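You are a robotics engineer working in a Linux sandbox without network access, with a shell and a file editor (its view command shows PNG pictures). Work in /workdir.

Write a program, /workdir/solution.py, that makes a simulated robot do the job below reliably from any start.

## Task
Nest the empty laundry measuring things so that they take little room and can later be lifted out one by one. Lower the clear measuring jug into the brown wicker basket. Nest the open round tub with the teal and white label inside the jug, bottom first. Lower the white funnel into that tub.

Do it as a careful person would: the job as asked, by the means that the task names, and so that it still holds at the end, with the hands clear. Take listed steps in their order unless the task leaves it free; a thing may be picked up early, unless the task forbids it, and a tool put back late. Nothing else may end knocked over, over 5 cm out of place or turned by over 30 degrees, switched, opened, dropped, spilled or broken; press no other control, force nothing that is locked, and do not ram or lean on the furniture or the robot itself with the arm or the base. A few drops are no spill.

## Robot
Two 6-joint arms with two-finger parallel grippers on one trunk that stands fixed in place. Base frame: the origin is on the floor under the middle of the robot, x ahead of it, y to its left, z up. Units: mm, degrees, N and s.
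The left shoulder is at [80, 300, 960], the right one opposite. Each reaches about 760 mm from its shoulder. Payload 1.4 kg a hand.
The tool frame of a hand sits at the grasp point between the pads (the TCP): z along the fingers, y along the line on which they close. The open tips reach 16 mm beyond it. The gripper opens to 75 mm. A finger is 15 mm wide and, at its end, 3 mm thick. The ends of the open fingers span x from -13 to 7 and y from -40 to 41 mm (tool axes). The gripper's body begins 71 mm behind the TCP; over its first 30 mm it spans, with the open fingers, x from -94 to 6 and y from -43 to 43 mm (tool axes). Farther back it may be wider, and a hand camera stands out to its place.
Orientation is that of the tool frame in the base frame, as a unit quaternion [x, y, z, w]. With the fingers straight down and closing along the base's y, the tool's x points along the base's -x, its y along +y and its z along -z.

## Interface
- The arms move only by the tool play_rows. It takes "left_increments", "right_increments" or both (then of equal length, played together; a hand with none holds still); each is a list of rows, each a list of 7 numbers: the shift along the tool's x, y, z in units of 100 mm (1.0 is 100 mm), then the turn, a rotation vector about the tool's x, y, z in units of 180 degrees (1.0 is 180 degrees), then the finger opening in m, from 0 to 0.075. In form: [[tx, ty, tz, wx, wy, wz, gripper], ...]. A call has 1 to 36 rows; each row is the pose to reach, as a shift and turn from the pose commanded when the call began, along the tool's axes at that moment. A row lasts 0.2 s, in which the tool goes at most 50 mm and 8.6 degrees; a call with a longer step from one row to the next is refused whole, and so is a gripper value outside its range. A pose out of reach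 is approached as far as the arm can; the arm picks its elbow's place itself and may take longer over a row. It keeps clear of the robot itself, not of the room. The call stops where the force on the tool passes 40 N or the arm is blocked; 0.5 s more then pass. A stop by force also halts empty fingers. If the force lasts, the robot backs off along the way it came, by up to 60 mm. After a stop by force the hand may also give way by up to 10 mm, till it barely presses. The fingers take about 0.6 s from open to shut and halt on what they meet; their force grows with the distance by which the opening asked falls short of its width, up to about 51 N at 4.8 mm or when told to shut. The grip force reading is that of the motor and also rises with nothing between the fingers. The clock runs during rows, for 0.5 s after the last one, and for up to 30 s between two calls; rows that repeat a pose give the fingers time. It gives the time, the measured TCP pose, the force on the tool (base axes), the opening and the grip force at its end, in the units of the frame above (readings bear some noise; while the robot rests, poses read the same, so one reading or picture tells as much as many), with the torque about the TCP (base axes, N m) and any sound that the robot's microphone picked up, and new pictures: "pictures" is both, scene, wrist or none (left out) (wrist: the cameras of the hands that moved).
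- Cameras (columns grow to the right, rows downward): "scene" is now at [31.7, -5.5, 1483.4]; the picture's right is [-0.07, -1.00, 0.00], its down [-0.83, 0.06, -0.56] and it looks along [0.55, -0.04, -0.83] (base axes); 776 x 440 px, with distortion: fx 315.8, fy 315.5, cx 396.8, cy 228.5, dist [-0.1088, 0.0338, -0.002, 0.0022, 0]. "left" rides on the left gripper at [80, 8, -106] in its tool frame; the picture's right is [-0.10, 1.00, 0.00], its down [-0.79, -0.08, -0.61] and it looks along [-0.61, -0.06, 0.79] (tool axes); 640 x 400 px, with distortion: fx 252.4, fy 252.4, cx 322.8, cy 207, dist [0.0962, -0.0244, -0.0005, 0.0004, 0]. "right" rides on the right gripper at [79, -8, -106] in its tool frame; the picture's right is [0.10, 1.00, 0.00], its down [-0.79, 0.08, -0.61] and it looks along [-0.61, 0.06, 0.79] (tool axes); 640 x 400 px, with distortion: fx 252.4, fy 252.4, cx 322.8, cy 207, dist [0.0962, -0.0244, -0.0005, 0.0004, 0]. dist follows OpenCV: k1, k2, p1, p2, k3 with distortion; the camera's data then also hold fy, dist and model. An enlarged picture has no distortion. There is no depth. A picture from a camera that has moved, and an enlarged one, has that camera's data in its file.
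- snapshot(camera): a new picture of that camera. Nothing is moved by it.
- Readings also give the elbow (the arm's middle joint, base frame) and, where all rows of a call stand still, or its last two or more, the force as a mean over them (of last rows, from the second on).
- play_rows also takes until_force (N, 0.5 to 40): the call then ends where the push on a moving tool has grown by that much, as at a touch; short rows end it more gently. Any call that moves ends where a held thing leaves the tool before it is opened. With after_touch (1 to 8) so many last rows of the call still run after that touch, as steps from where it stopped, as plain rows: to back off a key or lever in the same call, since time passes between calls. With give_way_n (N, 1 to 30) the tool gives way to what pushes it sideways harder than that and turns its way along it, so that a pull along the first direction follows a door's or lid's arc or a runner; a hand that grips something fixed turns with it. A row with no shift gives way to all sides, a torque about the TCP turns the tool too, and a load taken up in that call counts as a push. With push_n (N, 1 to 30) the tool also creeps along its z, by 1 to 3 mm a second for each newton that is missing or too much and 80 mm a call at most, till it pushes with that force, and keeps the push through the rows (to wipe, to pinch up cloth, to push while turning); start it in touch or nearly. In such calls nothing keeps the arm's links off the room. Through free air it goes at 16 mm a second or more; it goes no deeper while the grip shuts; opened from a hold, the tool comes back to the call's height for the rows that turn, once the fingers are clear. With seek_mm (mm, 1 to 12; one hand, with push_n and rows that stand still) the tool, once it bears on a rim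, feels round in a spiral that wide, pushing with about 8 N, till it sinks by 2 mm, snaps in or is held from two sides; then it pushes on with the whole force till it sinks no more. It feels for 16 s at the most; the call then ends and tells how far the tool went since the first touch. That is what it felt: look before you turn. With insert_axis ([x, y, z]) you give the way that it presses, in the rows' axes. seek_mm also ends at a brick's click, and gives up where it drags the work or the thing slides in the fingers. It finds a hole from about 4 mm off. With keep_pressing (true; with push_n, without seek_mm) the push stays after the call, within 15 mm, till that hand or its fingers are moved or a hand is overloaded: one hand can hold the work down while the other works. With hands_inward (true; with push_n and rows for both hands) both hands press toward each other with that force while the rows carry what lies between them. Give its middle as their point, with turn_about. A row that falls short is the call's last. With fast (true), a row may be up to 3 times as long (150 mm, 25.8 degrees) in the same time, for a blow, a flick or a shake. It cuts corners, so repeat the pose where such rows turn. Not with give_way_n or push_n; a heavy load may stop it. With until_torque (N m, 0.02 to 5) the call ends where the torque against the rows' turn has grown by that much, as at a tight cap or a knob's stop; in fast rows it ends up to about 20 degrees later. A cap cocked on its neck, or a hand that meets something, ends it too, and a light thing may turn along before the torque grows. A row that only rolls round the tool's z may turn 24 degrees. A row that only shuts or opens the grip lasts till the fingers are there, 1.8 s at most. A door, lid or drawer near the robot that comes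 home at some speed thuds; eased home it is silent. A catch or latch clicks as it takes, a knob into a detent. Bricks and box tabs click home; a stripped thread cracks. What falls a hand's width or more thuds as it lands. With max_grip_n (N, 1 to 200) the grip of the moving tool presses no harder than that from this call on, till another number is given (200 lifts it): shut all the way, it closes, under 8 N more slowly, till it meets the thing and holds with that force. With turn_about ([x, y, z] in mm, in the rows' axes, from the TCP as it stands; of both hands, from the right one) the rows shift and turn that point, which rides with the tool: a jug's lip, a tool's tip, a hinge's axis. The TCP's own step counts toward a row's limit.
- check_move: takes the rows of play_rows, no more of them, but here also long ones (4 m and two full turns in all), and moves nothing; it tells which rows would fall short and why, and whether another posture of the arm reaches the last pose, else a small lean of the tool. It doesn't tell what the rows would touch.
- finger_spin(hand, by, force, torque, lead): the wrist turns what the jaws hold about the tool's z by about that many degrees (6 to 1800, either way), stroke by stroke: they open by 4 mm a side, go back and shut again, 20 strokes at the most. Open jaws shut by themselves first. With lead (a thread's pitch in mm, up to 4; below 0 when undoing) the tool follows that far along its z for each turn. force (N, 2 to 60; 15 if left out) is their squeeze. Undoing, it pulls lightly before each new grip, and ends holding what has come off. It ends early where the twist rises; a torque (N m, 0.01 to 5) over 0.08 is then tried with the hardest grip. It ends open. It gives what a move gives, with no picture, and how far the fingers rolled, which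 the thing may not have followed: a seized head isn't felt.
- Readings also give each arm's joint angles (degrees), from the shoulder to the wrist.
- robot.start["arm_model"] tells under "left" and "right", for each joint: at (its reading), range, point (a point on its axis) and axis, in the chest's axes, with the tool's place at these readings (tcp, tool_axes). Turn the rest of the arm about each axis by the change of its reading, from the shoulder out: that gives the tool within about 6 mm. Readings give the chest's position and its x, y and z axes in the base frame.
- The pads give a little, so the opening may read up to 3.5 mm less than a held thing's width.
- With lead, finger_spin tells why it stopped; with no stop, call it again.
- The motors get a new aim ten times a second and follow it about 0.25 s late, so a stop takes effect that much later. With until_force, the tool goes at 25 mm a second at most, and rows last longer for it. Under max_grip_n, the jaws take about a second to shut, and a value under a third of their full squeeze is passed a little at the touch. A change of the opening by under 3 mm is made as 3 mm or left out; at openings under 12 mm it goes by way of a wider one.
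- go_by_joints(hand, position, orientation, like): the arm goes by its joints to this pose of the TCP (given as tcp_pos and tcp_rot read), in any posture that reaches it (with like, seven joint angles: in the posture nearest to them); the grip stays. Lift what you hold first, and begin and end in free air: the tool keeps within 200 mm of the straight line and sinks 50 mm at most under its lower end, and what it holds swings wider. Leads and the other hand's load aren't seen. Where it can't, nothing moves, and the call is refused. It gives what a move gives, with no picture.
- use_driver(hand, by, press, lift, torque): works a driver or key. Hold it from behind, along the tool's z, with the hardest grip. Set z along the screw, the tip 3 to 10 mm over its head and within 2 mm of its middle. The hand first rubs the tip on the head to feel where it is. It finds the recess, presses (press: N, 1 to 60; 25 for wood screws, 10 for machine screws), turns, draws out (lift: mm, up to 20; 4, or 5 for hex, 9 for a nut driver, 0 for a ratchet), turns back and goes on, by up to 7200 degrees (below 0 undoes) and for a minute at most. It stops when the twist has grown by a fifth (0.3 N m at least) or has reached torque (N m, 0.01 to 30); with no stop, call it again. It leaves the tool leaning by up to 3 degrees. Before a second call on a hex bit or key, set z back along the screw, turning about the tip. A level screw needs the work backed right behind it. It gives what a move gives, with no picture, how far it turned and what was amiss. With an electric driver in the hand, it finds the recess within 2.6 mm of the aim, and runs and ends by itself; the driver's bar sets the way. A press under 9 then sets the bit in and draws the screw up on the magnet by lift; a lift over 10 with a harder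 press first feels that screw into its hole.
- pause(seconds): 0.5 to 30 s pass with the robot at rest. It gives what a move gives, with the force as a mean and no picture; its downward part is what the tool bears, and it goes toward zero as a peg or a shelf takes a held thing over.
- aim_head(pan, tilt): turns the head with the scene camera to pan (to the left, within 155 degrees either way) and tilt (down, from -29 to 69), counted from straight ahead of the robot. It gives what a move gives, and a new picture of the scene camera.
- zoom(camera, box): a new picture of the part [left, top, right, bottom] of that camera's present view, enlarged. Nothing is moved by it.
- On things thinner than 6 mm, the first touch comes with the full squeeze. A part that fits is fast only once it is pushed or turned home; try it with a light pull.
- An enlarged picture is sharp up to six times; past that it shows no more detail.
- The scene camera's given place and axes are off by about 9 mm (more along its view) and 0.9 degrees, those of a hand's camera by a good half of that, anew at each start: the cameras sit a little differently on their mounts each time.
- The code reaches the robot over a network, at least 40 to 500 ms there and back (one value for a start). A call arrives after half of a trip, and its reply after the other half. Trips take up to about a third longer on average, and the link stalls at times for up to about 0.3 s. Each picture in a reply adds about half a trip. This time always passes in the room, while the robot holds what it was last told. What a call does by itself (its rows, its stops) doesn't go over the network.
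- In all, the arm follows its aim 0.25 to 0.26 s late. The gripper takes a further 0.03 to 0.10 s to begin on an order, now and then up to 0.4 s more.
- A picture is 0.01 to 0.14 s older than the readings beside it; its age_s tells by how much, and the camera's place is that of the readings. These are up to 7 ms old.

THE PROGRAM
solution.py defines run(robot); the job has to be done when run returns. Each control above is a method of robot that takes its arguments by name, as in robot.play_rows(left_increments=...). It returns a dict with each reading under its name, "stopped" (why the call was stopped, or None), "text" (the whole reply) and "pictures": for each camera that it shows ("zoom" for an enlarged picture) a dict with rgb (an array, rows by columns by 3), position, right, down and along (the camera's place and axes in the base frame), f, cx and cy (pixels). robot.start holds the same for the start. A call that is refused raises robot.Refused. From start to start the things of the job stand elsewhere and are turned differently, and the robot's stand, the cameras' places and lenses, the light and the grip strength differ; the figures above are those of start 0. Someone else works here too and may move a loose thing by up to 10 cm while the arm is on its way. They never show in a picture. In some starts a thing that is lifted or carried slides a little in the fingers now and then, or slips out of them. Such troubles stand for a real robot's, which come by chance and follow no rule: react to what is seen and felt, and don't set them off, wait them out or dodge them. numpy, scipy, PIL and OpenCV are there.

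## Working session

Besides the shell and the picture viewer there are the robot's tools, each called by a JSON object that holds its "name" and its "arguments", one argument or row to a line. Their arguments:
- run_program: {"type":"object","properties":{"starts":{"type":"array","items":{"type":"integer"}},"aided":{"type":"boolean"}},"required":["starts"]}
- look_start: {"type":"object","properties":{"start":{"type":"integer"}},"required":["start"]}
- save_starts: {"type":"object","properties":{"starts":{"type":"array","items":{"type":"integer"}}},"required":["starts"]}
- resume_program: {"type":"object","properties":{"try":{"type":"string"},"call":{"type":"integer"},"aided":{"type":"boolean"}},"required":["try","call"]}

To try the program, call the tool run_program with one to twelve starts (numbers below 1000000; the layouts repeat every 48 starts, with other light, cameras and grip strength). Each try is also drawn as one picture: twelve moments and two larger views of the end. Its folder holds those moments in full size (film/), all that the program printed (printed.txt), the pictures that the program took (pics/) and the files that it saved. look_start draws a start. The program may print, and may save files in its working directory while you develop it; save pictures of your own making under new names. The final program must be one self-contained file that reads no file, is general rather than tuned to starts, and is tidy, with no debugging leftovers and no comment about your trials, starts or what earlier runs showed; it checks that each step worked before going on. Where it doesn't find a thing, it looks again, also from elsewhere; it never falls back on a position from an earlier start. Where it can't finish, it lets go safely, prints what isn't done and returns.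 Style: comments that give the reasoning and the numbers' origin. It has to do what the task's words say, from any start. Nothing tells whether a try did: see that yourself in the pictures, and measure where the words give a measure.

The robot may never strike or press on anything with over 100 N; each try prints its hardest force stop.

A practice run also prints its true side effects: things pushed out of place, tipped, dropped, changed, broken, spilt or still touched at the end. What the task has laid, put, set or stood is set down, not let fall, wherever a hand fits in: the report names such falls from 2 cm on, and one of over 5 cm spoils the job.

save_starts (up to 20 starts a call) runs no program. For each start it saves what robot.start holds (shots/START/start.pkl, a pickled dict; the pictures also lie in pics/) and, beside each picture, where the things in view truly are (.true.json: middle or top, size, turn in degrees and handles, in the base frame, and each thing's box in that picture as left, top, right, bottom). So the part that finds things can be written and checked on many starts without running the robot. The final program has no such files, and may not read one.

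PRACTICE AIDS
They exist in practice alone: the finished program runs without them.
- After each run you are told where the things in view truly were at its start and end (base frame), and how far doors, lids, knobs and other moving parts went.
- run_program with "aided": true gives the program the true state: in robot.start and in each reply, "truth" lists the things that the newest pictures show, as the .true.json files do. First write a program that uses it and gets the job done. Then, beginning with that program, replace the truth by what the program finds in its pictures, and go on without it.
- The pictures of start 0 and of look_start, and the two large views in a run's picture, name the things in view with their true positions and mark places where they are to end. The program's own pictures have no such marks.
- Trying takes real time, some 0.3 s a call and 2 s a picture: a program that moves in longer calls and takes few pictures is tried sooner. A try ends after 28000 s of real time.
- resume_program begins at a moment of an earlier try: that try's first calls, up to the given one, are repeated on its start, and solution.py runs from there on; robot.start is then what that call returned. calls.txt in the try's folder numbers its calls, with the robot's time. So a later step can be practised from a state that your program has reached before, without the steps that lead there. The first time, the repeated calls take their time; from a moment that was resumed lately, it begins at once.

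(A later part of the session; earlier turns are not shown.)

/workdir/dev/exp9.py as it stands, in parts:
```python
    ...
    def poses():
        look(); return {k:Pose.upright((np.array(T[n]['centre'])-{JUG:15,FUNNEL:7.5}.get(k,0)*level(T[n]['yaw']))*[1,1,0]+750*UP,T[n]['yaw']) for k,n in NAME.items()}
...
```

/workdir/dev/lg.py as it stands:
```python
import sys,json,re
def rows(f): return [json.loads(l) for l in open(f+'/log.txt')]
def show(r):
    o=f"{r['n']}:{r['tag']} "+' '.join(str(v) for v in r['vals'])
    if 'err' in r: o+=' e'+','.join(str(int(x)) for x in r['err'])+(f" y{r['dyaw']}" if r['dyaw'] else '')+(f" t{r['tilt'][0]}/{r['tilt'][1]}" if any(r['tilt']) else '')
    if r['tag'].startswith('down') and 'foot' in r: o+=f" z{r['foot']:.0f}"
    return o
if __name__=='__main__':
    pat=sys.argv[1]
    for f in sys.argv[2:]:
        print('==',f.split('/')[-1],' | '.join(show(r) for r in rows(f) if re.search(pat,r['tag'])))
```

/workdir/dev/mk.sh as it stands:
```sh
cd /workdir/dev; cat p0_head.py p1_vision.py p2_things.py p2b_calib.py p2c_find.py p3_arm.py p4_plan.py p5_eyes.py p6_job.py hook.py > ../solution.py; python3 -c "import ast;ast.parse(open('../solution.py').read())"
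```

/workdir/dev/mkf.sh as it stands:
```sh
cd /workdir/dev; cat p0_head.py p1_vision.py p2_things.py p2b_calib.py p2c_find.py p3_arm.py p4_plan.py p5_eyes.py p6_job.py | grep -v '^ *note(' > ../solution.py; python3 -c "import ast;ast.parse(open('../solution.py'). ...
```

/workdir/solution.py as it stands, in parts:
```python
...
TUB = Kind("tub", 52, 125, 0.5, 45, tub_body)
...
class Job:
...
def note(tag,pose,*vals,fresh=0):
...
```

View /workdir/runs/046_start323/film.png

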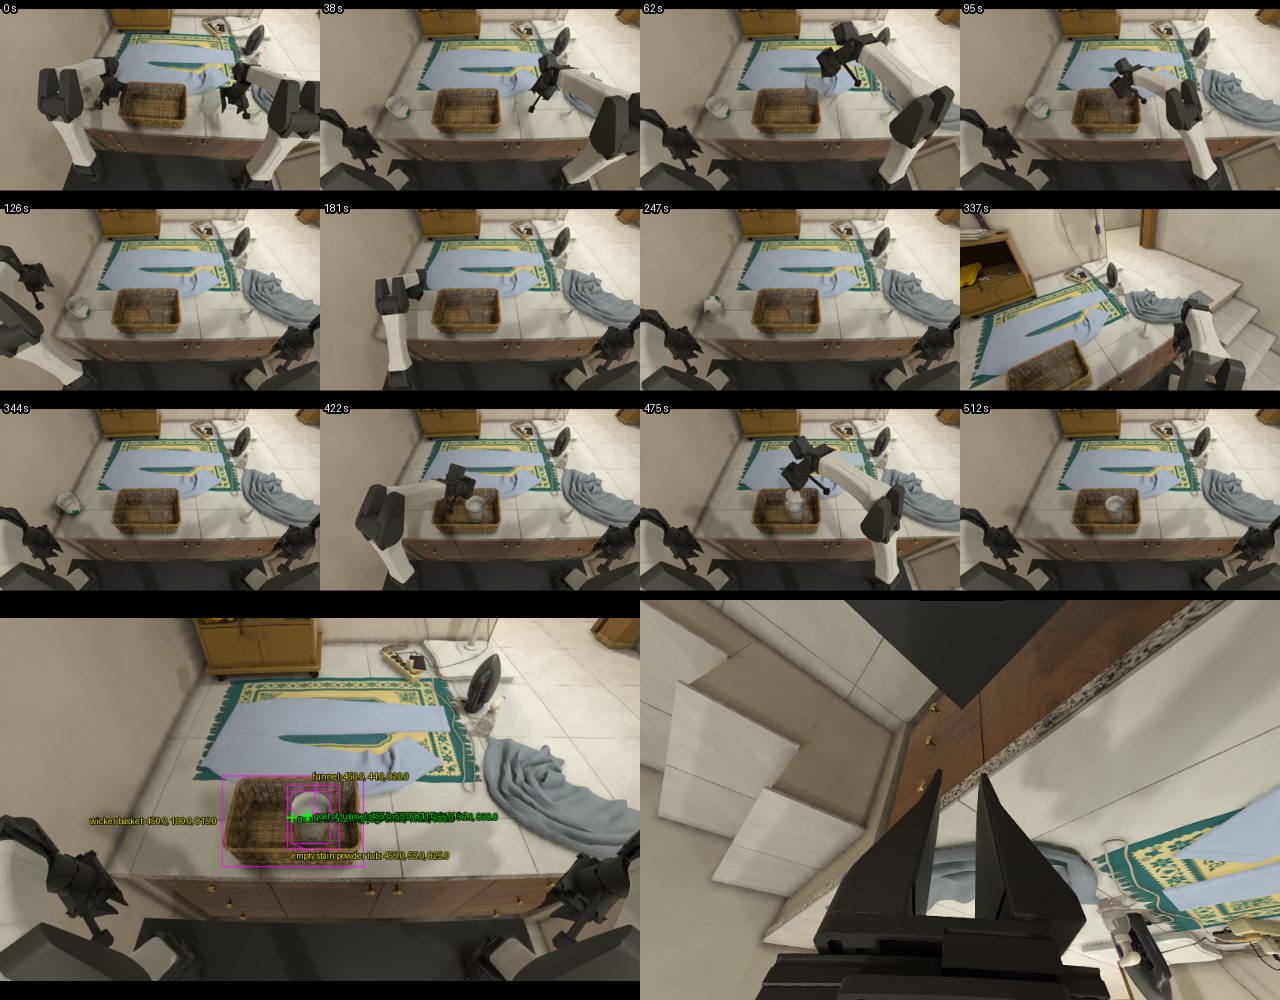

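```bash
cd /workdir/dev; cat > fakewall.py <<'E'


# ---- dev: pretend that the wall is close to the tub
_transfer2=Job.transfer
def transfer2(self,step):
    real=self.eyes.wall
    if step is TubMove and TUB in self.poses and self.poses[TUB].p[1]>300:
        self.eyes.wall=self.poses[TUB].p[1]+(60,70,80,95)[int(self.poses[TUB].p[0])%4]
        note('fake',None,self.eyes.wall-self.poses[TUB].p[1])
    try: return _transfer2(self,step)
    finally: self.eyes.wall=real
Job.transfer=transfer2
E
sh mk.sh; cat fakewall.py >> ../solution.py
```

```text
(no output)
```

{"name": "run_program", "arguments": {
  "starts": [384,387,389,396,402,411],
  "aided": true
}}

```text
start 384: the program ran to its end; ended at 345 s after 203 calls; force stops 0; side effects: none; picture: runs/047_start384/film.png
truly, at the start (base frame, mm): measuring jug middle [464.0, -292.0, 822.0], turned 149.0 degrees; wicker basket middle [467.0, 22.0, 815.0], turned 96.0 degrees; empty stain powder tub middle [513.0, 313.0, 813.0], turned -12.0 degrees; funnel middle [579.0, -550.0, 792.0], turned 86.0 degrees; top left built-in cupboard drawer middle [559.0, 313.0, 556.0], slid to 0.0 (shut 0.0, open 353.0)
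truly, at the end (base frame, mm): measuring jug middle [459.0, 1.0, 830.0], turned -121.0 degrees; wicker basket middle [467.0, 22.0, 815.0], turned 96.0 degrees; empty stain powder tub middle [465.0, 14.0, 825.0], turned -101.0 degrees; funnel middle [459.0, 24.0, 820.0], turned 126.0 degrees
truly, parts that move: top left built-in cupboard drawer slides from 0 (shut) to 353 (open) mm: 0 at the start, 0 to 0 on the way, 0 at the end; work light rocker turns from -7 (shut) to 7 (open) degrees: 7 at the start, 7 to 7 on the way, 7 at the end; top right built-in cupboard drawer slides from 0 (shut) to 353 (open) mm: 0 at the start, 0 to 0 on the way, 0 at the end
Looking again: the tub is no longer where it was seen.

start 387: the program ran to its end; ended at 259 s after 183 calls; force stops 0; side effects: none; picture: runs/047_start387/film.png
truly, at the start (base frame, mm): measuring jug middle [597.0, -131.0, 822.0], turned 92.0 degrees; wicker basket middle [550.0, 200.0, 815.0], turned -90.0 degrees; empty stain powder tub middle [454.0, 466.0, 813.0], turned -92.0 degrees; funnel middle [488.0, -382.0, 792.0], turned 29.0 degrees
truly, at the end (base frame, mm): measuring jug middle [526.0, 136.0, 830.0], turned 92.0 degrees; wicker basket middle [550.0, 200.0, 815.0], turned -90.0 degrees; empty stain powder tub middle [526.0, 121.0, 825.0], turned -75.0 degrees; funnel middle [538.0, 121.0, 820.0], turned -7.0 degrees
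truly, parts that move: work light rocker turns from -7 (shut) to 7 (open) degrees: 7 at the start, 7 to 7 on the way, 7 at the end; top left built-in cupboard drawer slides from 0 (shut) to 353 (open) mm: 0 at the start, 0 to 0 on the way, 0 at the end; top right built-in cupboard drawer slides from 0 (shut) to 353 (open) mm: 0 at the start, 0 to 0 on the way, 0 at the end

start 389: the program ran to its end; ended at 354 s after 211 calls; force stops 0; side effects: none; picture: runs/047_start389/film.png
truly, at the start (base frame, mm): measuring jug middle [453.0, -284.0, 822.0], turned -90.0 degrees; wicker basket middle [500.0, 0.0, 815.0], turned -90.0 degrees; empty stain powder tub middle [526.0, 416.0, 813.0], turned -85.0 degrees; funnel middle [430.0, -568.0, 792.0], turned -150.0 degrees; top left built-in cupboard drawer middle [559.0, 313.0, 556.0], slid to 0.0 (shut 0.0, open 353.0)
truly, at the end (base frame, mm): measuring jug middle [497.0, 9.0, 830.0], turned -113.0 degrees; wicker basket middle [500.0, 0.0, 815.0], turned -90.0 degrees; empty stain powder tub middle [504.0, 23.0, 825.0], turned -160.0 degrees; funnel middle [516.0, 24.0, 821.0], turned -6.0 degrees
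truly, parts that move: top left built-in cupboard drawer slides from 0 (shut) to 353 (open) mm: 0 at the start, 0 to 0 on the way, 0 at the end; work light rocker turns from -7 (shut) to 7 (open) degrees: 7 at the start, 7 to 7 on the way, 7 at the end; top right built-in cupboard drawer slides from 0 (shut) to 353 (open) mm: 0 at the start, 0 to 0 on the way, 0 at the end
Looking again: the tub has slipped out of the fingers.

start 396: the program ran to its end; ended at 254 s after 183 calls; force stops 0; side effects: none; picture: runs/047_start396/film.png
truly, at the start (base frame, mm): measuring jug middle [524.0, -386.0, 822.0], turned -18.0 degrees; wicker basket middle [500.0, -12.0, 815.0], turned -89.0 degrees; empty stain powder tub middle [569.0, 470.0, 813.0], turned 162.0 degrees; funnel middle [482.0, -538.0, 792.0], turned 14.0 degrees; top left built-in cupboard drawer middle [559.0, 363.0, 556.0], slid to 0.0 (shut 0.0, open 353.0)
truly, at the end (base frame, mm): measuring jug middle [502.0, 21.0, 830.0], turned 41.0 degrees; wicker basket middle [500.0, -12.0, 815.0], turned -89.0 degrees; empty stain powder tub middle [492.0, 11.0, 825.0], turned 70.0 degrees; funnel middle [502.0, 18.0, 820.0], turned 46.0 degrees
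truly, parts that move: top left built-in cupboard drawer slides from 0 (shut) to 353 (open) mm: 0 at the start, 0 to 0 on the way, 0 at the end; work light rocker turns from -7 (shut) to 7 (open) degrees: 7 at the start, 7 to 7 on the way, 7 at the end; top right built-in cupboard drawer slides from 0 (shut) to 353 (open) mm: 0 at the start, 0 to 0 on the way, 0 at the end

start 402: the program ran to its end; ended at 265 s after 187 calls; force stops 0; side effects: none; picture: runs/047_start402/film.png
truly, at the start (base frame, mm): measuring jug middle [590.0, -187.0, 822.0], turned -17.0 degrees; wicker basket middle [635.0, 130.0, 815.0], turned -93.0 degrees; empty stain powder tub middle [577.0, 437.0, 813.0], turned 173.0 degrees; funnel middle [569.0, -471.0, 792.0], turned -54.0 degrees
truly, at the end (base frame, mm): measuring jug middle [637.0, 45.0, 830.0], turned 11.0 degrees; wicker basket middle [635.0, 130.0, 815.0], turned -93.0 degrees; empty stain powder tub middle [624.0, 42.0, 825.0], turned 103.0 degrees; funnel middle [629.0, 30.0, 821.0], turned -66.0 degrees
truly, parts that move: lower floor light rocker turns from -7 (shut) to 7 (open) degrees: 7 at the start, 7 to 7 on the way, 7 at the end; work light rocker turns from -7 (shut) to 7 (open) degrees: 7 at the start, 7 to 7 on the way, 7 at the end; top left built-in cupboard drawer slides from 0 (shut) to 353 (open) mm: 0 at the start, 0 to 0 on the way, 0 at the end; top right built-in cupboard drawer slides from 0 (shut) to 353 (open) mm: 0 at the start, 0 to 0 on the way, 0 at the end

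start 411: the program ran to its end; ended at 292 s after 186 calls; force stops 0; side effects: none; picture: runs/047_start411/film.png
truly, at the start (base frame, mm): measuring jug middle [509.0, -131.0, 822.0], turned 16.0 degrees; wicker basket middle [478.0, 181.0, 815.0], turned -83.0 degrees; empty stain powder tub middle [429.0, 486.0, 813.0], turned -156.0 degrees; funnel middle [495.0, -443.0, 792.0], turned -5.0 degrees; top left built-in cupboard drawer middle [559.0, 463.0, 556.0], slid to 0.0 (shut 0.0, open 353.0)
truly, at the end (base frame, mm): measuring jug middle [484.0, 115.0, 830.0], turned 54.0 degrees; wicker basket middle [478.0, 181.0, 815.0], turned -83.0 degrees; empty stain powder tub middle [476.0, 105.0, 825.0], turned 166.0 degrees; funnel middle [488.0, 107.0, 821.0], turned 6.0 degrees
truly, parts that move: top left built-in cupboard drawer slides from 0 (shut) to 353 (open) mm: 0 at the start, 0 to 0 on the way, 0 at the end; work light rocker turns from -7 (shut) to 7 (open) degrees: 7 at the start, 7 to 7 on the way, 7 at the end; top right built-in cupboard drawer slides from 0 (shut) to 353 (open) mm: 0 at the start, 0 to 0 on the way, 0 at the end
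```

```bash
cd /workdir/dev; python3 lg.py 'fake|plan|SETB|STOP|down tub|SIDE|HANG|over tub' ../runs/047_*
```

```text
== 047_start384 11:plan right 29.99 18.93 26.5 -12.78 1.21 | 21:fake 60.0 | 21:plan left 43.35 11.98 -50.0 | 22:SETBACK the tub is no longer where it was seen | 28:fake 70.0 | 28:plan left 43.31 23.48 -50.0 | 32:over tub 0.0 e2,-2,-5 t0/1 | 33:down tub 1.8 -50.0 26.44 e3,-2,-5 t1/1 z791 | 40:plan right 62.09 3.03 43.81 9.69 2.03
== 047_start387 11:plan right 56.22 9.35 17.84 -78.67 23.45 | 21:fake 70.0 | 21:plan left 37.38 9.83 5.97 | 25:over tub 0.0 e7,4,-6 t1/1 | 26:down tub -0.4 5.97 25.82 e7,4,-6 z792 | 33:plan right 57.52 2.95 -21.32 6.08 27.63
== 047_start389 11:plan right 35.83 18.68 -1.51 0.6 17.18 | 21:fake 80.0 | 21:plan left 40.26 20.39 -50.0 | 22:STOP stopped in row 13 (left hand): the held thing left the tool; the commanded pose is now the measured one | 22:SETBACK the tub has slipped out of the fingers | 28:fake 70.0 | 28:plan left 40.26 20.54 -50.0 | 33:over tub 0.0 e4,-1,-4 t0/1 | 34:down tub -0.9 -32.08 22.04 e5,-1,-3 t0/1 z786 | 41:plan right 56.08 2.92 8.4 -4.6 7.19
== 047_start396 11:plan right 33.53 23.1 -2.66 10.95 16.61 | 21:fake 70.0 | 21:plan left 42.64 19.98 -50.0 | 25:over tub 0.0 e3,-3,-4 t0/1 | 26:down tub 1.8 -50.0 30.42 e5,-3,-4 t1/1 z794 | 33:plan right 53.04 2.98 0.28 4.59 2.08
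== 047_start402 11:plan right 60.08 9.01 15.89 -84.23 29.54 | 21:fake 80.0 | 21:plan left 52.56 -0.38 -22.83 | 25:over tub 0.0 e4,-3,0 t1/2 | 26:down tub 6.6 -22.03 28.48 e3,-2,-1 t1/2 z788 | 33:plan right 49.09 2.8 -29.25 2.32 41.19
== 047_start411 11:plan right 38.42 10.81 12.16 -73.7 19.68 | 21:fake 70.0 | 21:plan left 32.38 18.71 18.05 | 25:over tub 0.0 e5,-2,-4 t1/1 | 26:down tub -1.8 18.05 26.04 e4,-1,-5 t0/1 z791 | 33:plan right 52.59 2.91 -18.42 1.3 7.07
```

View /workdir/runs/047_start389/film.png

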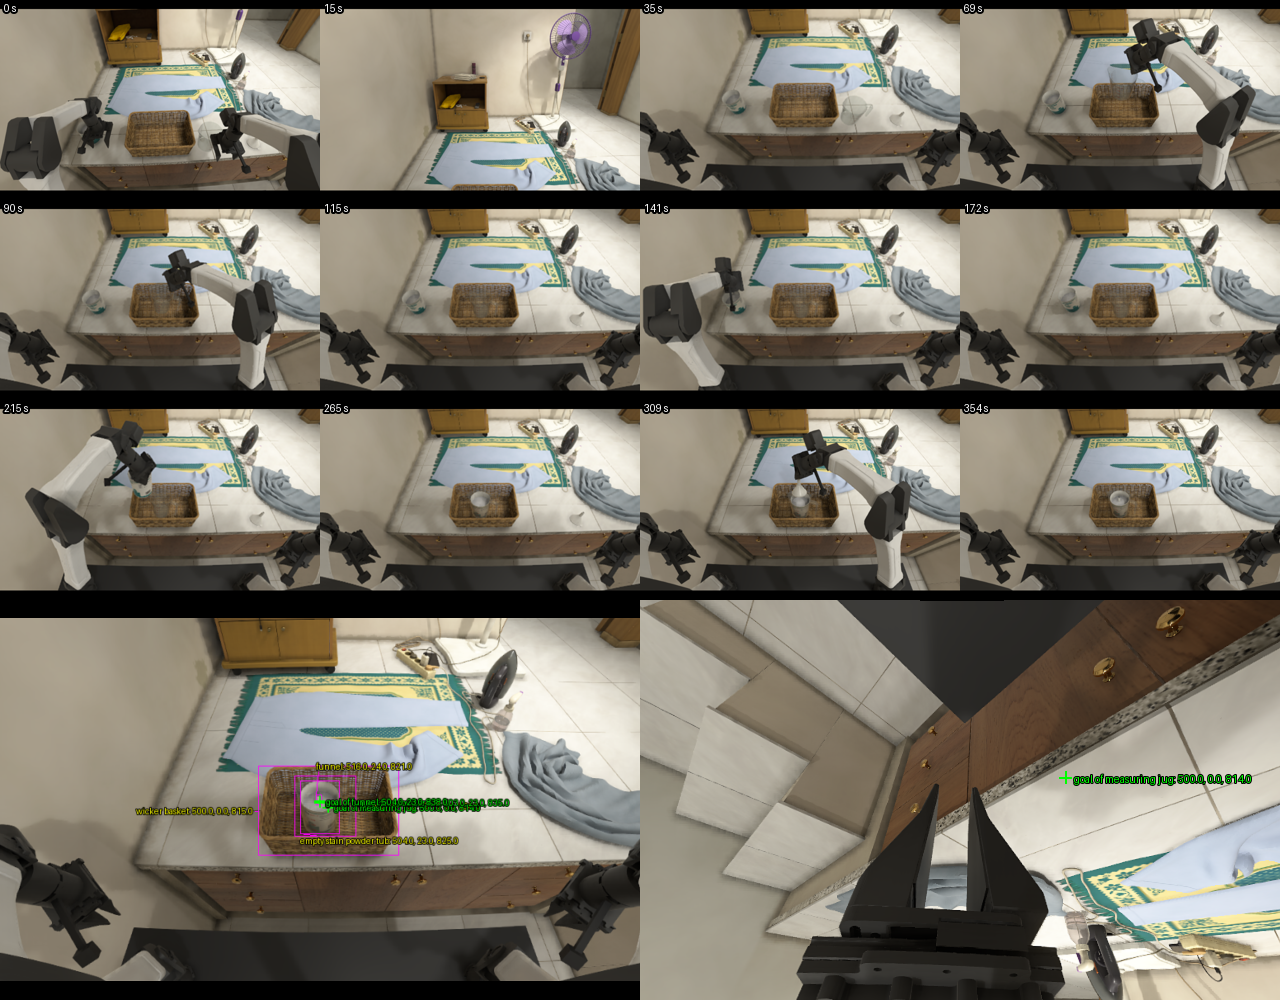

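```bash
cd /workdir/dev; sh mkf.sh; awk 'length>120{print FILENAME": "FNR}' ../solution.py; grep -n "note" ../solution.py; wc -l ../solution.py; diff final_042.py ../solution.py | head -250
```

```text
1323 ../solution.py
355a356,358
> # The tub on its side, with its middle over the origin and its mouth toward x: the axis is the
> # foot's radius high at the foot, and rises with the wall's taper.
> ON_ITS_SIDE = Pose([-62, 0, 46.5], turn([0, 87.7, 0]))
423,425c426,429
< def likely_places(picture, kind, squares, allowed):
<     """(match, pose) of an upright thing's body: the best in each 100 mm square of a region."""
<     found = []
---
> def likely_places(picture, kind, squares, allowed, fallen=False):
>     """(match, pose) of an upright thing's body: the best in each 100 mm square of a region.
>     A fallen tub is tried in every direction, and more coarsely to make up for that."""
>     found, step = [], 7 if fallen else 4
427c431
<         shifts = lattice(50, 50, 4)
---
>         shifts = lattice(50, 50, step)
430,432c434,438
<         if len(shifts):
<             pose = Pose.upright(square, bearing(square))
<             scores = sweep(picture, kind.body, pose, shifts, 1.6)
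---
>         if not len(shifts):
>             continue
>         for pose in ([Pose.upright(square, yaw) * ON_ITS_SIDE for yaw in range(0, 360, 10)] if fallen
>                      else [Pose.upright(square, bearing(square))]):
>             scores = sweep(picture, kind.body, pose, shifts, 0.4 * step)
490a497,504
> def wall_in(picture):
>     """The y of the room's wall at the counter's left end. Its foot shows as a dark, brownish band."""
>     xs, ys = np.meshgrid(np.arange(550, 1100, 6.0), np.arange(450, 950, 3.0))
>     pixels = picture.project(np.stack([xs, ys, 0 * xs + COUNTER], -1))
>     band = np.median(picture.sample(picture.brown - picture.layers[0], pixels), axis=1)
>     return ys[np.convolve(band - band.mean(), np.ones(9), "same").argmax(), 0]  # tile joints are narrower
> 
> 
601,602c615,618
<     # The fifth joint ends at 88 degrees either way; a degree of it is about 4 mm at the tool.
<     return np.minimum(516.3 - np.abs(span), 4 * (88 - np.abs(fifth)))
---
>     aside = rotated(tool.R.swapaxes(-1, -2), level(bearing(wrist) + 90))  # the plane's normal, in tool axes
>     roll = wrap(bearing(aside) - 90)
>     # The fifth joint ends at 88 degrees either way and the roll at 118; a degree counts as 4 mm.
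>     return np.minimum(516.3 - np.abs(span), 4 * np.minimum(88 - np.abs(fifth), 118 - np.abs(roll)))
622,623c638,639
< # The hand's camera, its stalk and the gripper's body, as balls: x, y, z, radius.
< BULK = np.array([(80, 0, -113, 20), (50, 0, -113, 12), (20, 0, -113, 12), (-44, 0, -120, 50)])
---
> # The hand's camera, its stalk, the gripper's body and the wrist, as balls: x, y, z, radius.
> BULK = np.array([(80, 0, -113, 20), (50, 0, -113, 12), (20, 0, -113, 12), (-44, 0, -120, 50), (-44, 0, -200, 50)])
726,728c742,745
< def from_things(basket, cups):
<     """The distance of points from the counter, the basket's wall and upright round things,
<     each given as (pose, radius, height)."""
---
> def from_things(wall, basket, cups):
>     """The distance of points from the counter, the room's wall, the basket and upright round
>     things, each given as (pose, radius, height). The wall is taken as 30 mm nearer than it is,
>     since it would meet the corners of the gripper's body, which stand out of its ball."""
730,733c747,750
<         z = points[..., 2]
<         wall = np.maximum(np.abs(inside_basket(basket, points)) - BASKET_WALL, z - COUNTER - BASKET.height)
<         return np.min([z - COUNTER, wall] + [np.maximum(across(points - pose.p) - radius, z - pose.p[2] - height)
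<                                              for pose, radius, height in cups], axis=0)
---
>         y, z = points[..., 1], points[..., 2]
>         wicker = np.maximum(np.abs(inside_basket(basket, points)) - BASKET_WALL, z - COUNTER - BASKET.height)
>         sides = [np.maximum(across(points - pose.p) - radius, z - pose.p[2] - height) for pose, radius, height in cups]
>         return np.min([z - COUNTER, wall - 30 - y, wicker] + sides, axis=0)
783,784c800,801
<     def __init__(self, arm, poses):
<         self.arm, self.root, self.thing = arm, arm.root, poses[self.kind]
---
>     def __init__(self, arm, poses, wall):
>         self.arm, self.root, self.thing, self.wall = arm, arm.root, poses[self.kind], wall
792,793c809,810
<         self.others = from_things(poses[BASKET], [(pose, kind.radius + 3, kind.height) for kind, pose in poses.items()
<                                                   if kind not in (BASKET, self.kind)])
---
>         cups = [(pose, kind.radius + 3, kind.height) for kind, pose in poses.items() if kind not in (BASKET, self.kind)]
>         self.others = from_things(self.wall, poses[BASKET], cups)
823c840
<                 raise Setback(f"the {self.kind.name} can't be brought into the {self.into.name} as it is held")
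---
>                 raise Setback(f"the {self.kind.name} can't be brought to its place as it is held")
830a848,851
>     def ready(self, grip):
>         """Where the open fingers wait, 40 mm over the thing, for a last look at it."""
>         return raised(self.root, grip, self.thing.p[2] + self.kind.height + 40)
> 
910c931,963
<         return tool, 0, [(room(tool, 12, from_things(self.poses[BASKET], [])), 12)]
---
>         return tool, 0, [(room(tool, 12, from_things(self.wall, self.poses[BASKET], [])), 12)]
> 
> 
> class RightingMove(CupMove):
>     """A tub that has fallen on its side is pinched through its mouth, and stood up where it lay.
>     Here the grip's swing goes round the tub's axis, from a side wall up to the top one."""
>     kind, into = TUB, BASKET  # it is the basket's wall that it has to keep clear of
>     depth, slope = TubMove.depth, TubMove.slope
>     release, overshoot = CupMove.opening, 15
>     rest, leaning, highest_rim = COUNTER, EMPTY_HANDED, JugMove.highest_rim
>     grips = (-100, 100), (-1, 1), (15, 62)
>     ends = (-50, 50), (-60, 60), (-60, 60)  # swing, shift along x and y
> 
>     def ready(self, grip):
>         """70 mm back along the fingers, their tips are out of the mouth."""
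>         return grip * Pose([0, 0, -70], np.eye(3))
> 
>     def grip_at(self, swing, side, pitch):
>         upright = Pose.upright(self.thing.p, bearing(self.thing.p - self.root))
>         tool = self.thing * upright.inverse() * self.pinch(swing, side, pitch)
>         ready = self.ready(tool)
>         return tool, ((pitch - 40) / 25) ** 2, [
>             (reach(self.root, ready), 25), (reach(self.root, self.over(ready)), 20),
>             (room(ready, self.opening, self.others), 12)]
> 
>     def beside(self, end):
>         return self.over(end)
> 
>     def end_at(self, held, swing, x, y):
>         spot = self.thing([0, 0, TUB.height / 2]) * [1, 1, 0] + np.stack([x, y, 0 * x + COUNTER], -1)
>         tool = self.standing(held, spot, swing) * held.inverse()
>         free = self.others(spot + TUB.height * UP) - TUB.radius
>         return tool, (np.hypot(x, y) / 25) ** 2, [(free, 30), (room(tool, self.opening, self.others), 12)]
969a1023
>         self.wall = wall_in(self.told.remounted(self.error))
1028a1083,1084
>         if TUB not in poses and not from_hands:
>             self.look_on_counter(TUB, poses, tiles, slack, count, fallen=True)
1057c1113
<     def look_on_counter(self, kind, poses, tiles, slack, count):
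---
>     def look_on_counter(self, kind, poses, tiles, slack, count, fallen=False):
1066c1122,1123
<         places = [found for tile in tiles for found in likely_places(tile.behind(hull, 8), kind, squares, free)]
---
>         places = [found for tile in tiles
>                   for found in likely_places(tile.behind(hull, 8), kind, squares, free, fallen)]
1130c1187,1189
<         move = min((step(arm, self.poses) for arm in self.arms), key=lambda move: move.cost)
---
>         if self.poses[step.kind].tilt > 45:
>             step = RightingMove
>         move = min((step(arm, self.poses, self.eyes.wall) for arm in self.arms), key=lambda move: move.cost)
1156,1157c1215,1217
<         self.go(move, move.lifted, within=30, opening=move.opening)
<         self.go(move, raised(arm.root, move.grip, move.thing.p[2] + move.kind.height + 40), within=3)
---
>         ready = move.ready(move.grip)
>         self.go(move, move.over(ready), within=30, opening=move.opening)
>         self.go(move, ready, within=3)
1160,1161c1220,1222
<         short = arm.feel_down(move.grip)
<         if short > 5:
---
>         if isinstance(move, RightingMove):
>             self.go(move, move.grip, within=3)
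>         elif arm.feel_down(move.grip) > 5:
1165a1227
>             arm.move(ready)
1182c1244
<         raise Setback(f"the {move.kind.name} does not go into the {move.into.name}")
---
>         raise Setback(f"the {move.kind.name} does not get down to its place")
1204c1266
<         if move.kind is TUB and 15 < short < 45:
---
>         if move.into is JUG and 15 < short < 45:
1215c1277
<         if move.kind is not TUB:
---
>         if move.into is not JUG:
```

{"name": "resume_program", "arguments": {
  "try": "042_start802120",
  "call": 90
}}

```text
start 802120: the program ran to its end; ended at 298 s after 38 calls; force stops 0; side effects: stain powder tub tipped; picture: runs/048_start802120/film.png
truly, at the start (base frame, mm): measuring jug middle [500.0, -245.0, 822.0], turned -90.0 degrees; wicker basket middle [478.0, 47.0, 815.0], turned -93.0 degrees; empty stain powder tub middle [553.0, 431.0, 813.0], turned 49.0 degrees; funnel middle [554.0, -436.0, 792.0], turned -44.0 degrees; top left built-in cupboard drawer middle [559.0, 413.0, 556.0], slid to 0.0 (shut 0.0, open 353.0)
truly, at the end (base frame, mm): measuring jug middle [453.0, 7.0, 830.0], turned -111.0 degrees; wicker basket middle [478.0, 47.0, 815.0], turned -93.0 degrees; empty stain powder tub middle [524.0, 576.0, 799.0], turned -176.0 degrees; funnel middle [554.0, -436.0, 792.0], turned -44.0 degrees
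truly, parts that move: top left built-in cupboard drawer slides from 0 (shut) to 353 (open) mm: 0 at the start, 0 to 0 on the way, 0 at the end; work light rocker turns from -7 (shut) to 7 (open) degrees: 7 at the start, 7 to 7 on the way, 7 at the end
Looking again: the tub has slipped out of the fingers.
Giving up: no hand can get at the tub.
Not done: the tub is not seen in the jug.
Not done: the funnel is not seen in the tub.
```

```bash
cd /workdir/dev; cat t8.py; cat t31.py; ls ../runs/043_start802120 ../runs/048_start802120; python3 lg.py . ../runs/043_start802120 | cut -c1-1500
```

```text
from vt import *
import json,time
def layout(s):
    T={}
    for f in glob.glob(f'../shots/{s}/**/*.true.json',recursive=True):
        j=json.load(open(f)); j=j['things'] if isinstance(j,dict) and 'things' in j else j
        for t in j: T[t['name']]=t
    out={}
    for k,n in NAME.items():
        if n not in T: return None
        t=T[n]; c=np.array(t['centre']); c[2]=750
        out[k]=Pose.upright(c-{JUG:15,FUNNEL:7.5}.get(k,0)*level(t['yaw']),t['yaw'])
    return out
def wall(s):
    for f in glob.glob(f'../shots/{s}/**/*.true.json',recursive=True):
        j=json.load(open(f)); j=j['things'] if isinstance(j,dict) and 'things' in j else j
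        for t in j:
            if t['name'].startswith('top left built'): return t['centre'][1]+265
    return layout(s)[BASKET].p[1]+550
def desc(root,T): 
    return f"{wrap(heading_of(T)-bearing(T.p-root)):.0f}/{180-T.tilt:.0f}"
class A:
    def __init__(s,h): s.hand=h; s.root=ROOTS[h]
if __name__=='__main__':
  for s in range(30):
    P=layout(s)
    if not P: continue
    o=f'{s:2d}'; t0=time.time()
    for M in (JugMove,TubMove,FunnelMove):
        m=min((M(A(h),P,wall(s)) for h in ROOTS),key=lambda m:m.cost); g=m.grip; r=m.root; held=g.inverse()*P[M.kind]; e=m.end(held); P[M.kind]=(e*held).at_height(M.rest)
        b=m.beside(e); v=in_sight(b,(b*held)([0,0,M.kind.height/2]))[0]
        o+=f' |{m.arm.hand[0]} {desc(r,g)}>{desc(r,e)} l{g.tilt-m.lifted.tilt:.0f},{e.tilt-b.tilt:.0f} m{m.margin:3.0f}'
    print(o,'drop',round(m.numbers[2]),f'{time.time()-t0:.0f}s')
from t8 import *
from multiprocessing import Pool
L=[p for p in map(layout,range(30)) if p]
def one(seed):
    g=np.random.default_rng(seed); P=dict(L[seed%len(L)]); yaw=seed%12*30
    P[JUG]=Pose.upright(P[BASKET].p+7*UP,0); P[TUB]=Pose.upright(P[TUB].p+np.r_[g.uniform(-30,30,2)+[0,25],0],yaw)*ON_ITS_SIDE
    m=RightingMove(A('left'),P); n=best_plan(m.weighed,*m.grips,*m.ends)[0]
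    return yaw,m.margin,n[0],n[2],across(P[TUB]([0,0,62])-m.root)
with Pool(2) as p: R=np.array(p.map(one,range(120)))
for y in range(0,360,30):
    r=R[R[:,0]==y]; print(y,'margin',r[:,1].round().astype(int),'swing',np.median(np.abs(r[:,2])).round(),'pitch',np.median(r[:,3]).round())
../runs/043_start802120:
001_head.pkl
002_head.pkl
003_head.pkl
004_head.pkl
005_aim_head.pkl
006_zoom.pkl
007_zoom.pkl
008_zoom.pkl
009_zoom.pkl
010_zoom.pkl
011_zoom.pkl
012_zoom.pkl
013_zoom.pkl
014_zoom.pkl
015_zoom.pkl
016_zoom.pkl
017_snapshot.pkl
018_snapshot.pkl
019_aim_head.pkl
020_zoom.pkl
021_zoom.pkl
022_zoom.pkl
023_zoom.pkl
024_zoom.pkl
025_zoom.pkl
026_zoom.pkl
027_zoom.pkl
028_snapshot.pkl
029_snapshot.pkl
030_snapshot.pkl
031_zoom.pkl
032_aim_head.pkl
033_zoom.pkl
034_zoom.pkl
035_zoom.pkl
036_zoom.pkl
037_zoom.pkl
038_zoom.pkl
039_zoom.pkl
040_snapshot.pkl
041_snapshot.pkl
042_aim_head.pkl
043_zoom.pkl
cal.npy
calls.txt
film
film.png
log.txt
moves.txt
pics
printed.txt
solution.py

../runs/048_start802120:
calls.txt
film
film.png
pics
printed.txt
solution.py
== 043_start802120 6:basket 0.99 e0,-2,0 | 6:nested tub 0.37 e-80,-399,24 t0/87 | 6:nested jug 0.48 e1,-1,-1 y-1 | 9:counter tub 0.25 e-57,-21,13 t0/87 | 10:counter tub 0.25 e150,-561,13 t0/87 | 11:counter funnel 0.8 e-1,-2,1 y5 | 12:counter tub 0.83 e-1,-4,0 t88/87 | 12:plan left 37.63 7.91 13.77 0.11 -0.25 | 13:unmoved tub 0.92 e-1,-4,0 t88/87 | 13:grip 12.53 8.1 | 14:expected tub 0.0 e-13,-20,4 t0/16 | 14:held tub 0.9 e3,2,-3 t16/16 | 15:expected tub 0.0 e1,1,-4 t0/1 | 15:held tub 0.87 e1,0,-1 t1/1 | 16:unmoved basket 0.99 e-1,-2,0 | 17:over tub 0.0 e1,0,1 t1/1 | 18:down tub -0.93 13.77 0.11 -0.25 -0.68 e1,0,-1 t1/1 z750 | 20:basket 0.99 e0,-2,0 | 20:nested tub 0.38 e-84,-396,10 | 20:nested jug 0.48 e1,-1,-1 y-2 | 23:counter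 tub 0.77 e0,-1,-1 | 24:counter funnel 0.79 e-1,-1,1 y8 | 24:plan left 32.45 19.97 2.32 | 25:unmoved tub 0.99 e0,-1,-1 | 25:grip 0.75 5.2 | 26:expected tub 0.0 e-2,-2,0 t1/0 | 26:held tub 0.83 e1,-1,-2 | 27:unmoved jug 0.99 e1,-1,-1 y-2 | 28:over tub 0.0 e1,-2,1 t0/1 | 29:down tub -1.9 2.32 27.98 e3,-3,0 t0/1 z788 | 30:free tub 12.2 e2,-8,30 t1/0 | 31:along tub 0.75 0.39 | 33:basket 0.99 e0,-2,0 | 33:nested tub 0.79 e0,-2,-1 | 33:hole 0.29 | 33:loose funnel 0.36 e-46,389,8 y41 | 33:nested jug 0.41 e44,-34,0 y-126 | 36:counter funnel 0.81 e-1,-1,1 y6 | 36:plan right 51.77 3.11 -3.11 -0.57 3.25 | 37:unmoved funnel 0.92 e-1,-1,1 y6 | 37:grip 1.4 15.1 | 38:expected funnel 0.0 e1,0,2 y6 t17/17 | 38:held funnel 0.7 e0,-2,-2 y8 t17/17 | 39:unmoved tub 0.94 e0,
```

View /workdir/runs/048_start802120/film.png

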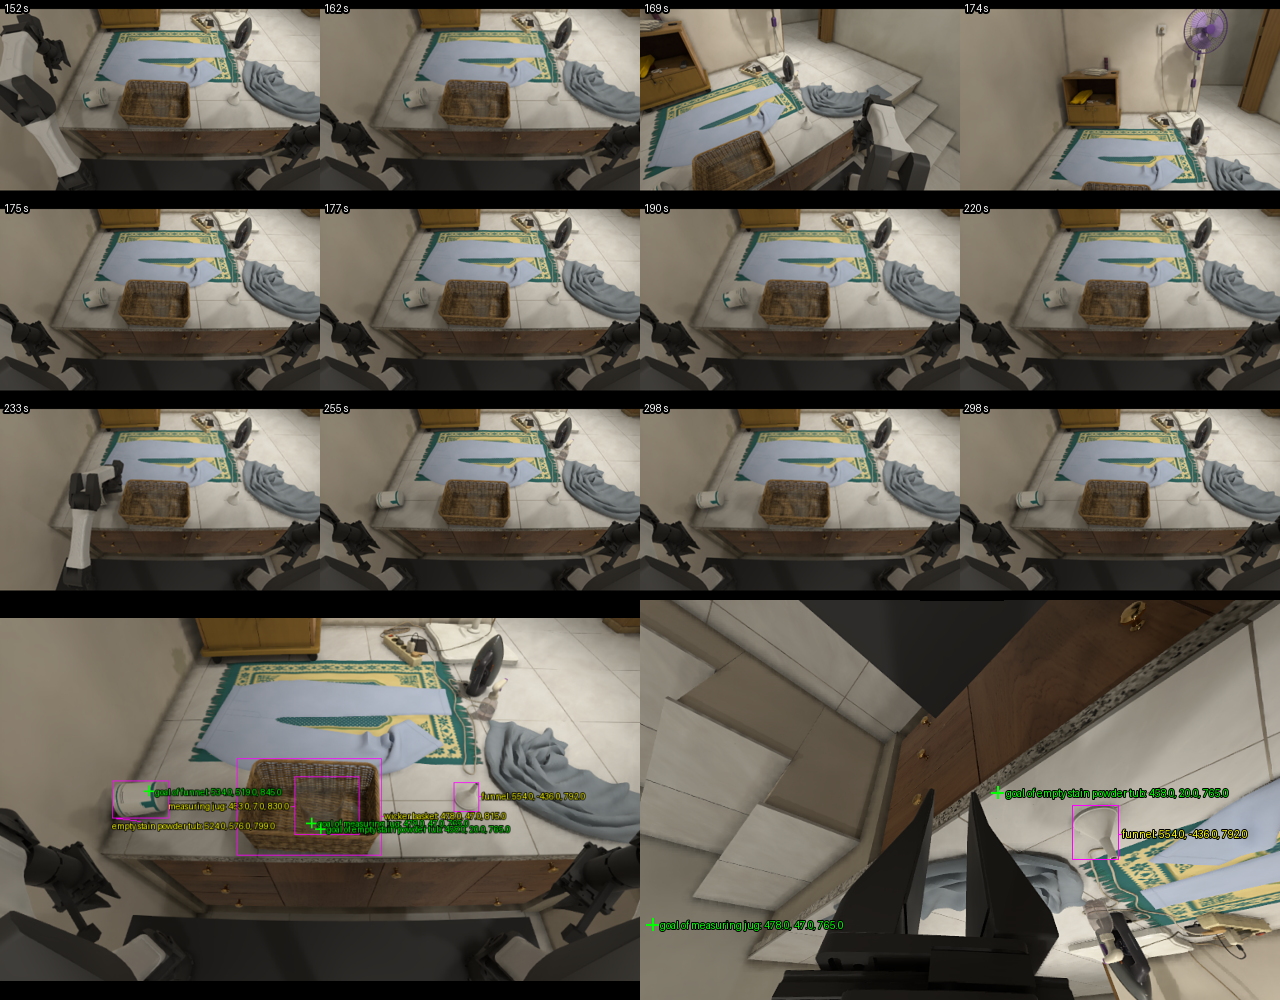

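```bash
cd /workdir/dev; sh mk.sh; cat ../runs/048_start802120/calls.txt | tail -42 | cut -c1-200; sed -n 1,40p ../runs/043_start802120/moves.txt
```

```text
87 149.2 s play_rows
88 150.9 s play_rows
89 152.1 s play_rows
90 155.7 s play_rows
91 158.7 s play_rows
92 161.7 s play_rows
93 164.7 s play_rows
94 167.7 s play_rows
95 169.4 s aim_head
96 171.7 s aim_head
97 173.5 s aim_head
98 175.4 s aim_head
99 177.1 s aim_head
100 179.5 s zoom
101 180.8 s zoom
102 181.3 s zoom
103 185.7 s zoom
104 186.4 s zoom
105 189.6 s zoom
106 220.1 s zoom
107 227.0 s play_rows
108 229.2 s play_rows
109 230.4 s play_rows
110 230.7 s zoom
111 232.6 s play_rows
112 233.8 s play_rows
113 235.3 s play_rows
114 238.9 s play_rows
115 240.8 s play_rows
116 245.5 s play_rows
117 246.9 s play_rows
118 248.3 s play_rows
119 249.5 s play_rows
120 253.3 s play_rows
121 254.6 s aim_head
122 256.8 s zoom
123 257.9 s zoom
124 258.4 s zoom
125 263.3 s zoom
126 264.0 s zoom
127 267.4 s zoom
128 297.8 s zoom
158.7 l 11 [ 162.9  423.7 1045.3] Fz -2.1 gap 74.9 None
161.7 l 11 [164.8 421.1 963.2] Fz 2.3 gap 20.3 None
164.7 r 11 [ 159.3 -421.5 1045.3] Fz -2.4 gap 74.9 None
167.7 r 11 [ 166.6 -422.1  962.5] Fz 3.1 gap 19.5 None
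228.4 l 23 [571.8 346.8 952.3] Fz 0.6 gap 44.2 None
230.0 l 4 [575.8 343.1 872.2] Fz 2.0 gap 44.2 None
231.2 l 2 [572.4 342.7 865.3] Fz 1.7 gap 44.2 None
233.3 l 4 [589.2 378.3 807.8] Fz 2.4 gap 44.2 None
234.7 l 2 [594.1 379.1 809.6] Fz -0.3 gap 44.2 None
236.3 l 2 [594.8 380.7 823.6] Fz 4.0 gap 8.1 None
238.9 l 9 [593.5 370.1 896.4] Fz -8.4 gap 8.1 None
240.7 l 5 [594.6 376.2 948. ] Fz -4.0 gap 7.8 None
245.7 l 21 [491.9 561.6 954.6] Fz -4.9 gap 5.2 None
247.1 l 3 [511.2 560.8 965.4] Fz -1.9 gap 5.2 None
248.3 l 2 [510.7 559.1 947.8] Fz -0.9 gap 5.2 None
251.6 l 5 [509.7 542.3 956.1] Fz -5.7 gap 5.2 None
252.8 l 2 [511.2 542.9 952.2] Fz -6.4 gap 5.2 None
257.0 l 7 [513.4 457.4 942. ] Fz -5.8 gap 5.2 None
258.2 l 2 [510.9 455.7 952.1] Fz -4.5 gap 5.2 None
260.0 l 2 [511.  454.8 946.9] Fz -3.3 gap 5.2 None
261.2 l 2 [511.  454.5 944.8] Fz -3.7 gap 5.2 None
262.4 l 2 [512.  454.7 940.3] Fz -2.1 gap 5.2 None
263.6 l 2 [511.5 454.5 932.3] Fz -3.3 gap 5.2 None
264.8 l 2 [512.2 454.9 923.8] Fz -3.2 gap 5.2 None
266.0 l 2 [512.  454.6 917.2] Fz -3.0 gap 5.2 None
267.2 l 2 [512.1 454.5 908.9] Fz -3.1 gap 5.2 None
268.4 l 2 [511.9 454.2 901.6] Fz -2.8 gap 5.2 None
269.6 l 2 [511.7 454.  893.3] Fz -2.4 gap 5.2 None
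270.8 l 2 [512.1 454.7 885.5] Fz -2.6 gap 5.2 None
272.0 l 2 [512.1 454.3 877. ] Fz -2.8 gap 5.2 None
273.2 l 2 [512.9 455.1 868.5] Fz -2.9 gap 5.2 None
274.4 l 2 [514.6 456.2 867.9] Fz 0.4 gap 5.2 None
275.6 l 2 [515.3 455.9 867.5] Fz 2.2 gap 5.2 None
276.8 l 2 [515.4 455.5 867.1] Fz 4.2 gap 5.2 None
278.0 l 2 [515.7 455.4 867.6] Fz 2.6 gap 5.2 None
280.1 l 2 [520.9 456.1 871.1] Fz -1.1 gap 44.2 None
281.8 l 5 [523.8 457.9 971.1] Fz -4.9 gap 44.2 None
285.4 l 14 [165.5 423.1 964.1] Fz 1.0 gap 20.3 None
303.6 l 14 [ 520.7  461.5 1053.7] Fz -5.8 gap 44.2 None
305.6 l 6 [525.5 461.3 918.2] Fz -0.2 gap 44.2 None
```

{"name": "resume_program", "arguments": {
  "try": "042_start802120",
  "call": 90,
  "aided": true
}}

```text
start 802120: the program ran to its end; ended at 455 s after 183 calls; force stops 0; side effects: none; picture: runs/049_start802120/film.png
truly, at the start (base frame, mm): measuring jug middle [500.0, -245.0, 822.0], turned -90.0 degrees; wicker basket middle [478.0, 47.0, 815.0], turned -93.0 degrees; empty stain powder tub middle [553.0, 431.0, 813.0], turned 49.0 degrees; funnel middle [554.0, -436.0, 792.0], turned -44.0 degrees; top left built-in cupboard drawer middle [559.0, 413.0, 556.0], slid to 0.0 (shut 0.0, open 353.0)
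truly, at the end (base frame, mm): measuring jug middle [461.0, 13.0, 830.0], turned -122.0 degrees; wicker basket middle [478.0, 47.0, 815.0], turned -93.0 degrees; empty stain powder tub middle [470.0, 25.0, 825.0], turned 62.0 degrees; funnel middle [482.0, 27.0, 821.0], turned 2.0 degrees
truly, parts that move: top left built-in cupboard drawer slides from 0 (shut) to 353 (open) mm: 0 at the start, 0 to 0 on the way, 0 at the end; work light rocker turns from -7 (shut) to 7 (open) degrees: 7 at the start, 7 to 7 on the way, 7 at the end; top right built-in cupboard drawer slides from 0 (shut) to 353 (open) mm: 0 at the start, 0 to 0 on the way, 0 at the end
```

```bash
cd /workdir/dev; python3 lg.py 'wall|plan|grip|SETB|STOP|down|held|expec' ../runs/049_start802120 | cut -c1-900; sed -n 5,20p ../runs/049_start802120/moves.txt; ls ../runs/048_start802120/film ../runs/048_start802120/pics
```

```text
== 049_start802120 4:wall 681.0 | 12:plan left 34.81 11.45 3.88 2.03 -1.63 | 13:grip 13.18 8.8 | 14:expected tub 0.0 e-5,-8,5 t0/9 | 14:held tub 0.86 e2,0,-1 t9/9 | 17:down tub -1.17 3.88 2.03 -1.63 -1.15 e1,0,-3 t2/2 z749 | 23:plan left 33.23 19.86 0.23 | 24:grip -4.15 6.0 | 25:expected tub 0.0 e1,-2,0 t1/1 | 25:held tub 0.84 e1,-2,0 t1/1 | 28:down tub -1.2 0.23 35.32 e2,-4,2 t0/1 z794 | 35:plan right 51.83 3.06 -4.12 0.03 3.11 | 36:grip 0.1 15.3 | 37:expected funnel 0.0 e2,2,1 y8 t18/17 | 37:held funnel 0.7 e1,-2,-2 y7 t18/17 | 40:down funnel -1.26 -4.12 0.03 3.11 1.41 e2,-3,-1 y6 t21/21 z765
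217.9 l 23 [ 577.3  351.  1030.4] Fz -3.3 gap 44.2 None
220.1 l 7 [579.1 344.6 868.7] Fz -0.3 gap 44.2 None
221.3 l 2 [579.5 343.6 863.5] Fz 0.6 gap 44.2 None
223.3 l 4 [593.8 379.6 809.3] Fz 0.9 gap 44.2 None
224.9 l 2 [591.9 381.8 820.4] Fz 3.3 gap 8.8 None
228.6 l 14 [597.7 374.8 972.2] Fz -7.1 gap 7.0 None
230.4 l 5 [ 592.8  377.7 1030.6] Fz -7.9 gap 7.0 None
235.2 l 20 [ 504.1  469.4 1028.9] Fz -3.6 gap 6.0 None
236.6 l 3 [ 519.3  466.1 1039.3] Fz -1.7 gap 5.7 None
237.8 l 2 [ 522.5  464.6 1031.3] Fz -2.5 gap 5.7 None
240.6 l 3 [ 522.2  460.4 1034.4] Fz -7.3 gap 5.7 None
241.8 l 2 [ 522.9  458.1 1030.3] Fz -6.9 gap 5.7 None
243.4 l 2 [ 525.4  458.7 1028.1] Fz -5.8 gap 5.7 None
244.6 l 2 [ 524.4  458.3 1019.6] Fz -2.1 gap 5.7 None
245.8 l 2 [ 524.3  458.6 1011.8] Fz -1.7 gap 5.7 None
247.0 l 2 [ 524.5  458.6 1004.1] Fz -1.5 gap 5.7 None
../runs/048_start802120/film:
00_152s.png
01_162s.png
02_169s.png
03_174s.png
04_175s.png
05_177s.png
06_190s.png
07_220s.png
08_233s.png
09_255s.png
10_298s.png
11_298s.png

../runs/048_start802120/pics:
121_scene.json
121_scene.png
122_scene.json
122_scene.png
123_scene.json
123_scene.png
124_scene.json
124_scene.png
125_scene.json
125_scene.png
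126_zoom.json
126_zoom.png
127_zoom.json
127_zoom.png
128_zoom.json
128_zoom.png
129_zoom.json
129_zoom.png
130_zoom.json
130_zoom.png
131_zoom.json
131_zoom.png
133_zoom.json
133_zoom.png
138_zoom.json
138_zoom.png
151_scene.json
151_scene.png
152_zoom.json
152_zoom.png
153_zoom.json
153_zoom.png
154_zoom.json
154_zoom.png
155_zoom.json
155_zoom.png
156_zoom.json
156_zoom.png
157_zoom.json
157_zoom.png
158_zoom.json
158_zoom.png
```

{"name": "resume_program", "arguments": {
  "try": "042_start802120",
  "call": 92,
  "aided": true
}}

```text
start 802120: the program ran to its end; ended at 457 s after 178 calls; force stops 0; side effects: none; picture: runs/050_start802120/film.png
truly, at the start (base frame, mm): measuring jug middle [500.0, -245.0, 822.0], turned -90.0 degrees; wicker basket middle [478.0, 47.0, 815.0], turned -93.0 degrees; empty stain powder tub middle [553.0, 431.0, 813.0], turned 49.0 degrees; funnel middle [554.0, -436.0, 792.0], turned -44.0 degrees; top left built-in cupboard drawer middle [559.0, 413.0, 556.0], slid to 0.0 (shut 0.0, open 353.0)
truly, at the end (base frame, mm): measuring jug middle [458.0, 18.0, 830.0], turned -125.0 degrees; wicker basket middle [478.0, 47.0, 815.0], turned -93.0 degrees; empty stain powder tub middle [467.0, 30.0, 825.0], turned 67.0 degrees; funnel middle [479.0, 32.0, 821.0], turned 3.0 degrees
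truly, parts that move: top left built-in cupboard drawer slides from 0 (shut) to 353 (open) mm: 0 at the start, 0 to 0 on the way, 0 at the end; work light rocker turns from -7 (shut) to 7 (open) degrees: 7 at the start, 7 to 7 on the way, 7 at the end; top right built-in cupboard drawer slides from 0 (shut) to 353 (open) mm: 0 at the start, 0 to 0 on the way, 0 at the end
```

{"name": "resume_program", "arguments": {
  "try": "048_start802120",
  "call": 120,
  "aided": true
}}

```text
start 802120: the program ran to its end; ended at 315 s after 16 calls; force stops 0; side effects: stain powder tub tipped; picture: runs/051_start802120/film.png
truly, at the start (base frame, mm): measuring jug middle [500.0, -245.0, 822.0], turned -90.0 degrees; wicker basket middle [478.0, 47.0, 815.0], turned -93.0 degrees; empty stain powder tub middle [553.0, 431.0, 813.0], turned 49.0 degrees; funnel middle [554.0, -436.0, 792.0], turned -44.0 degrees; top left built-in cupboard drawer middle [559.0, 413.0, 556.0], slid to 0.0 (shut 0.0, open 353.0)
truly, at the end (base frame, mm): measuring jug middle [453.0, 7.0, 830.0], turned -111.0 degrees; wicker basket middle [478.0, 47.0, 815.0], turned -93.0 degrees; empty stain powder tub middle [729.0, 426.0, 799.0], turned 92.0 degrees; funnel middle [554.0, -436.0, 792.0], turned -44.0 degrees
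truly, parts that move: top left built-in cupboard drawer slides from 0 (shut) to 353 (open) mm: 0 at the start, 0 to 0 on the way, 0 at the end; work light rocker turns from -7 (shut) to 7 (open) degrees: 7 at the start, 7 to 7 on the way, 7 at the end
Giving up: no hand can get at the tub.
Not done: the tub is not seen in the jug.
Not done: the funnel is not seen in the tub.
```

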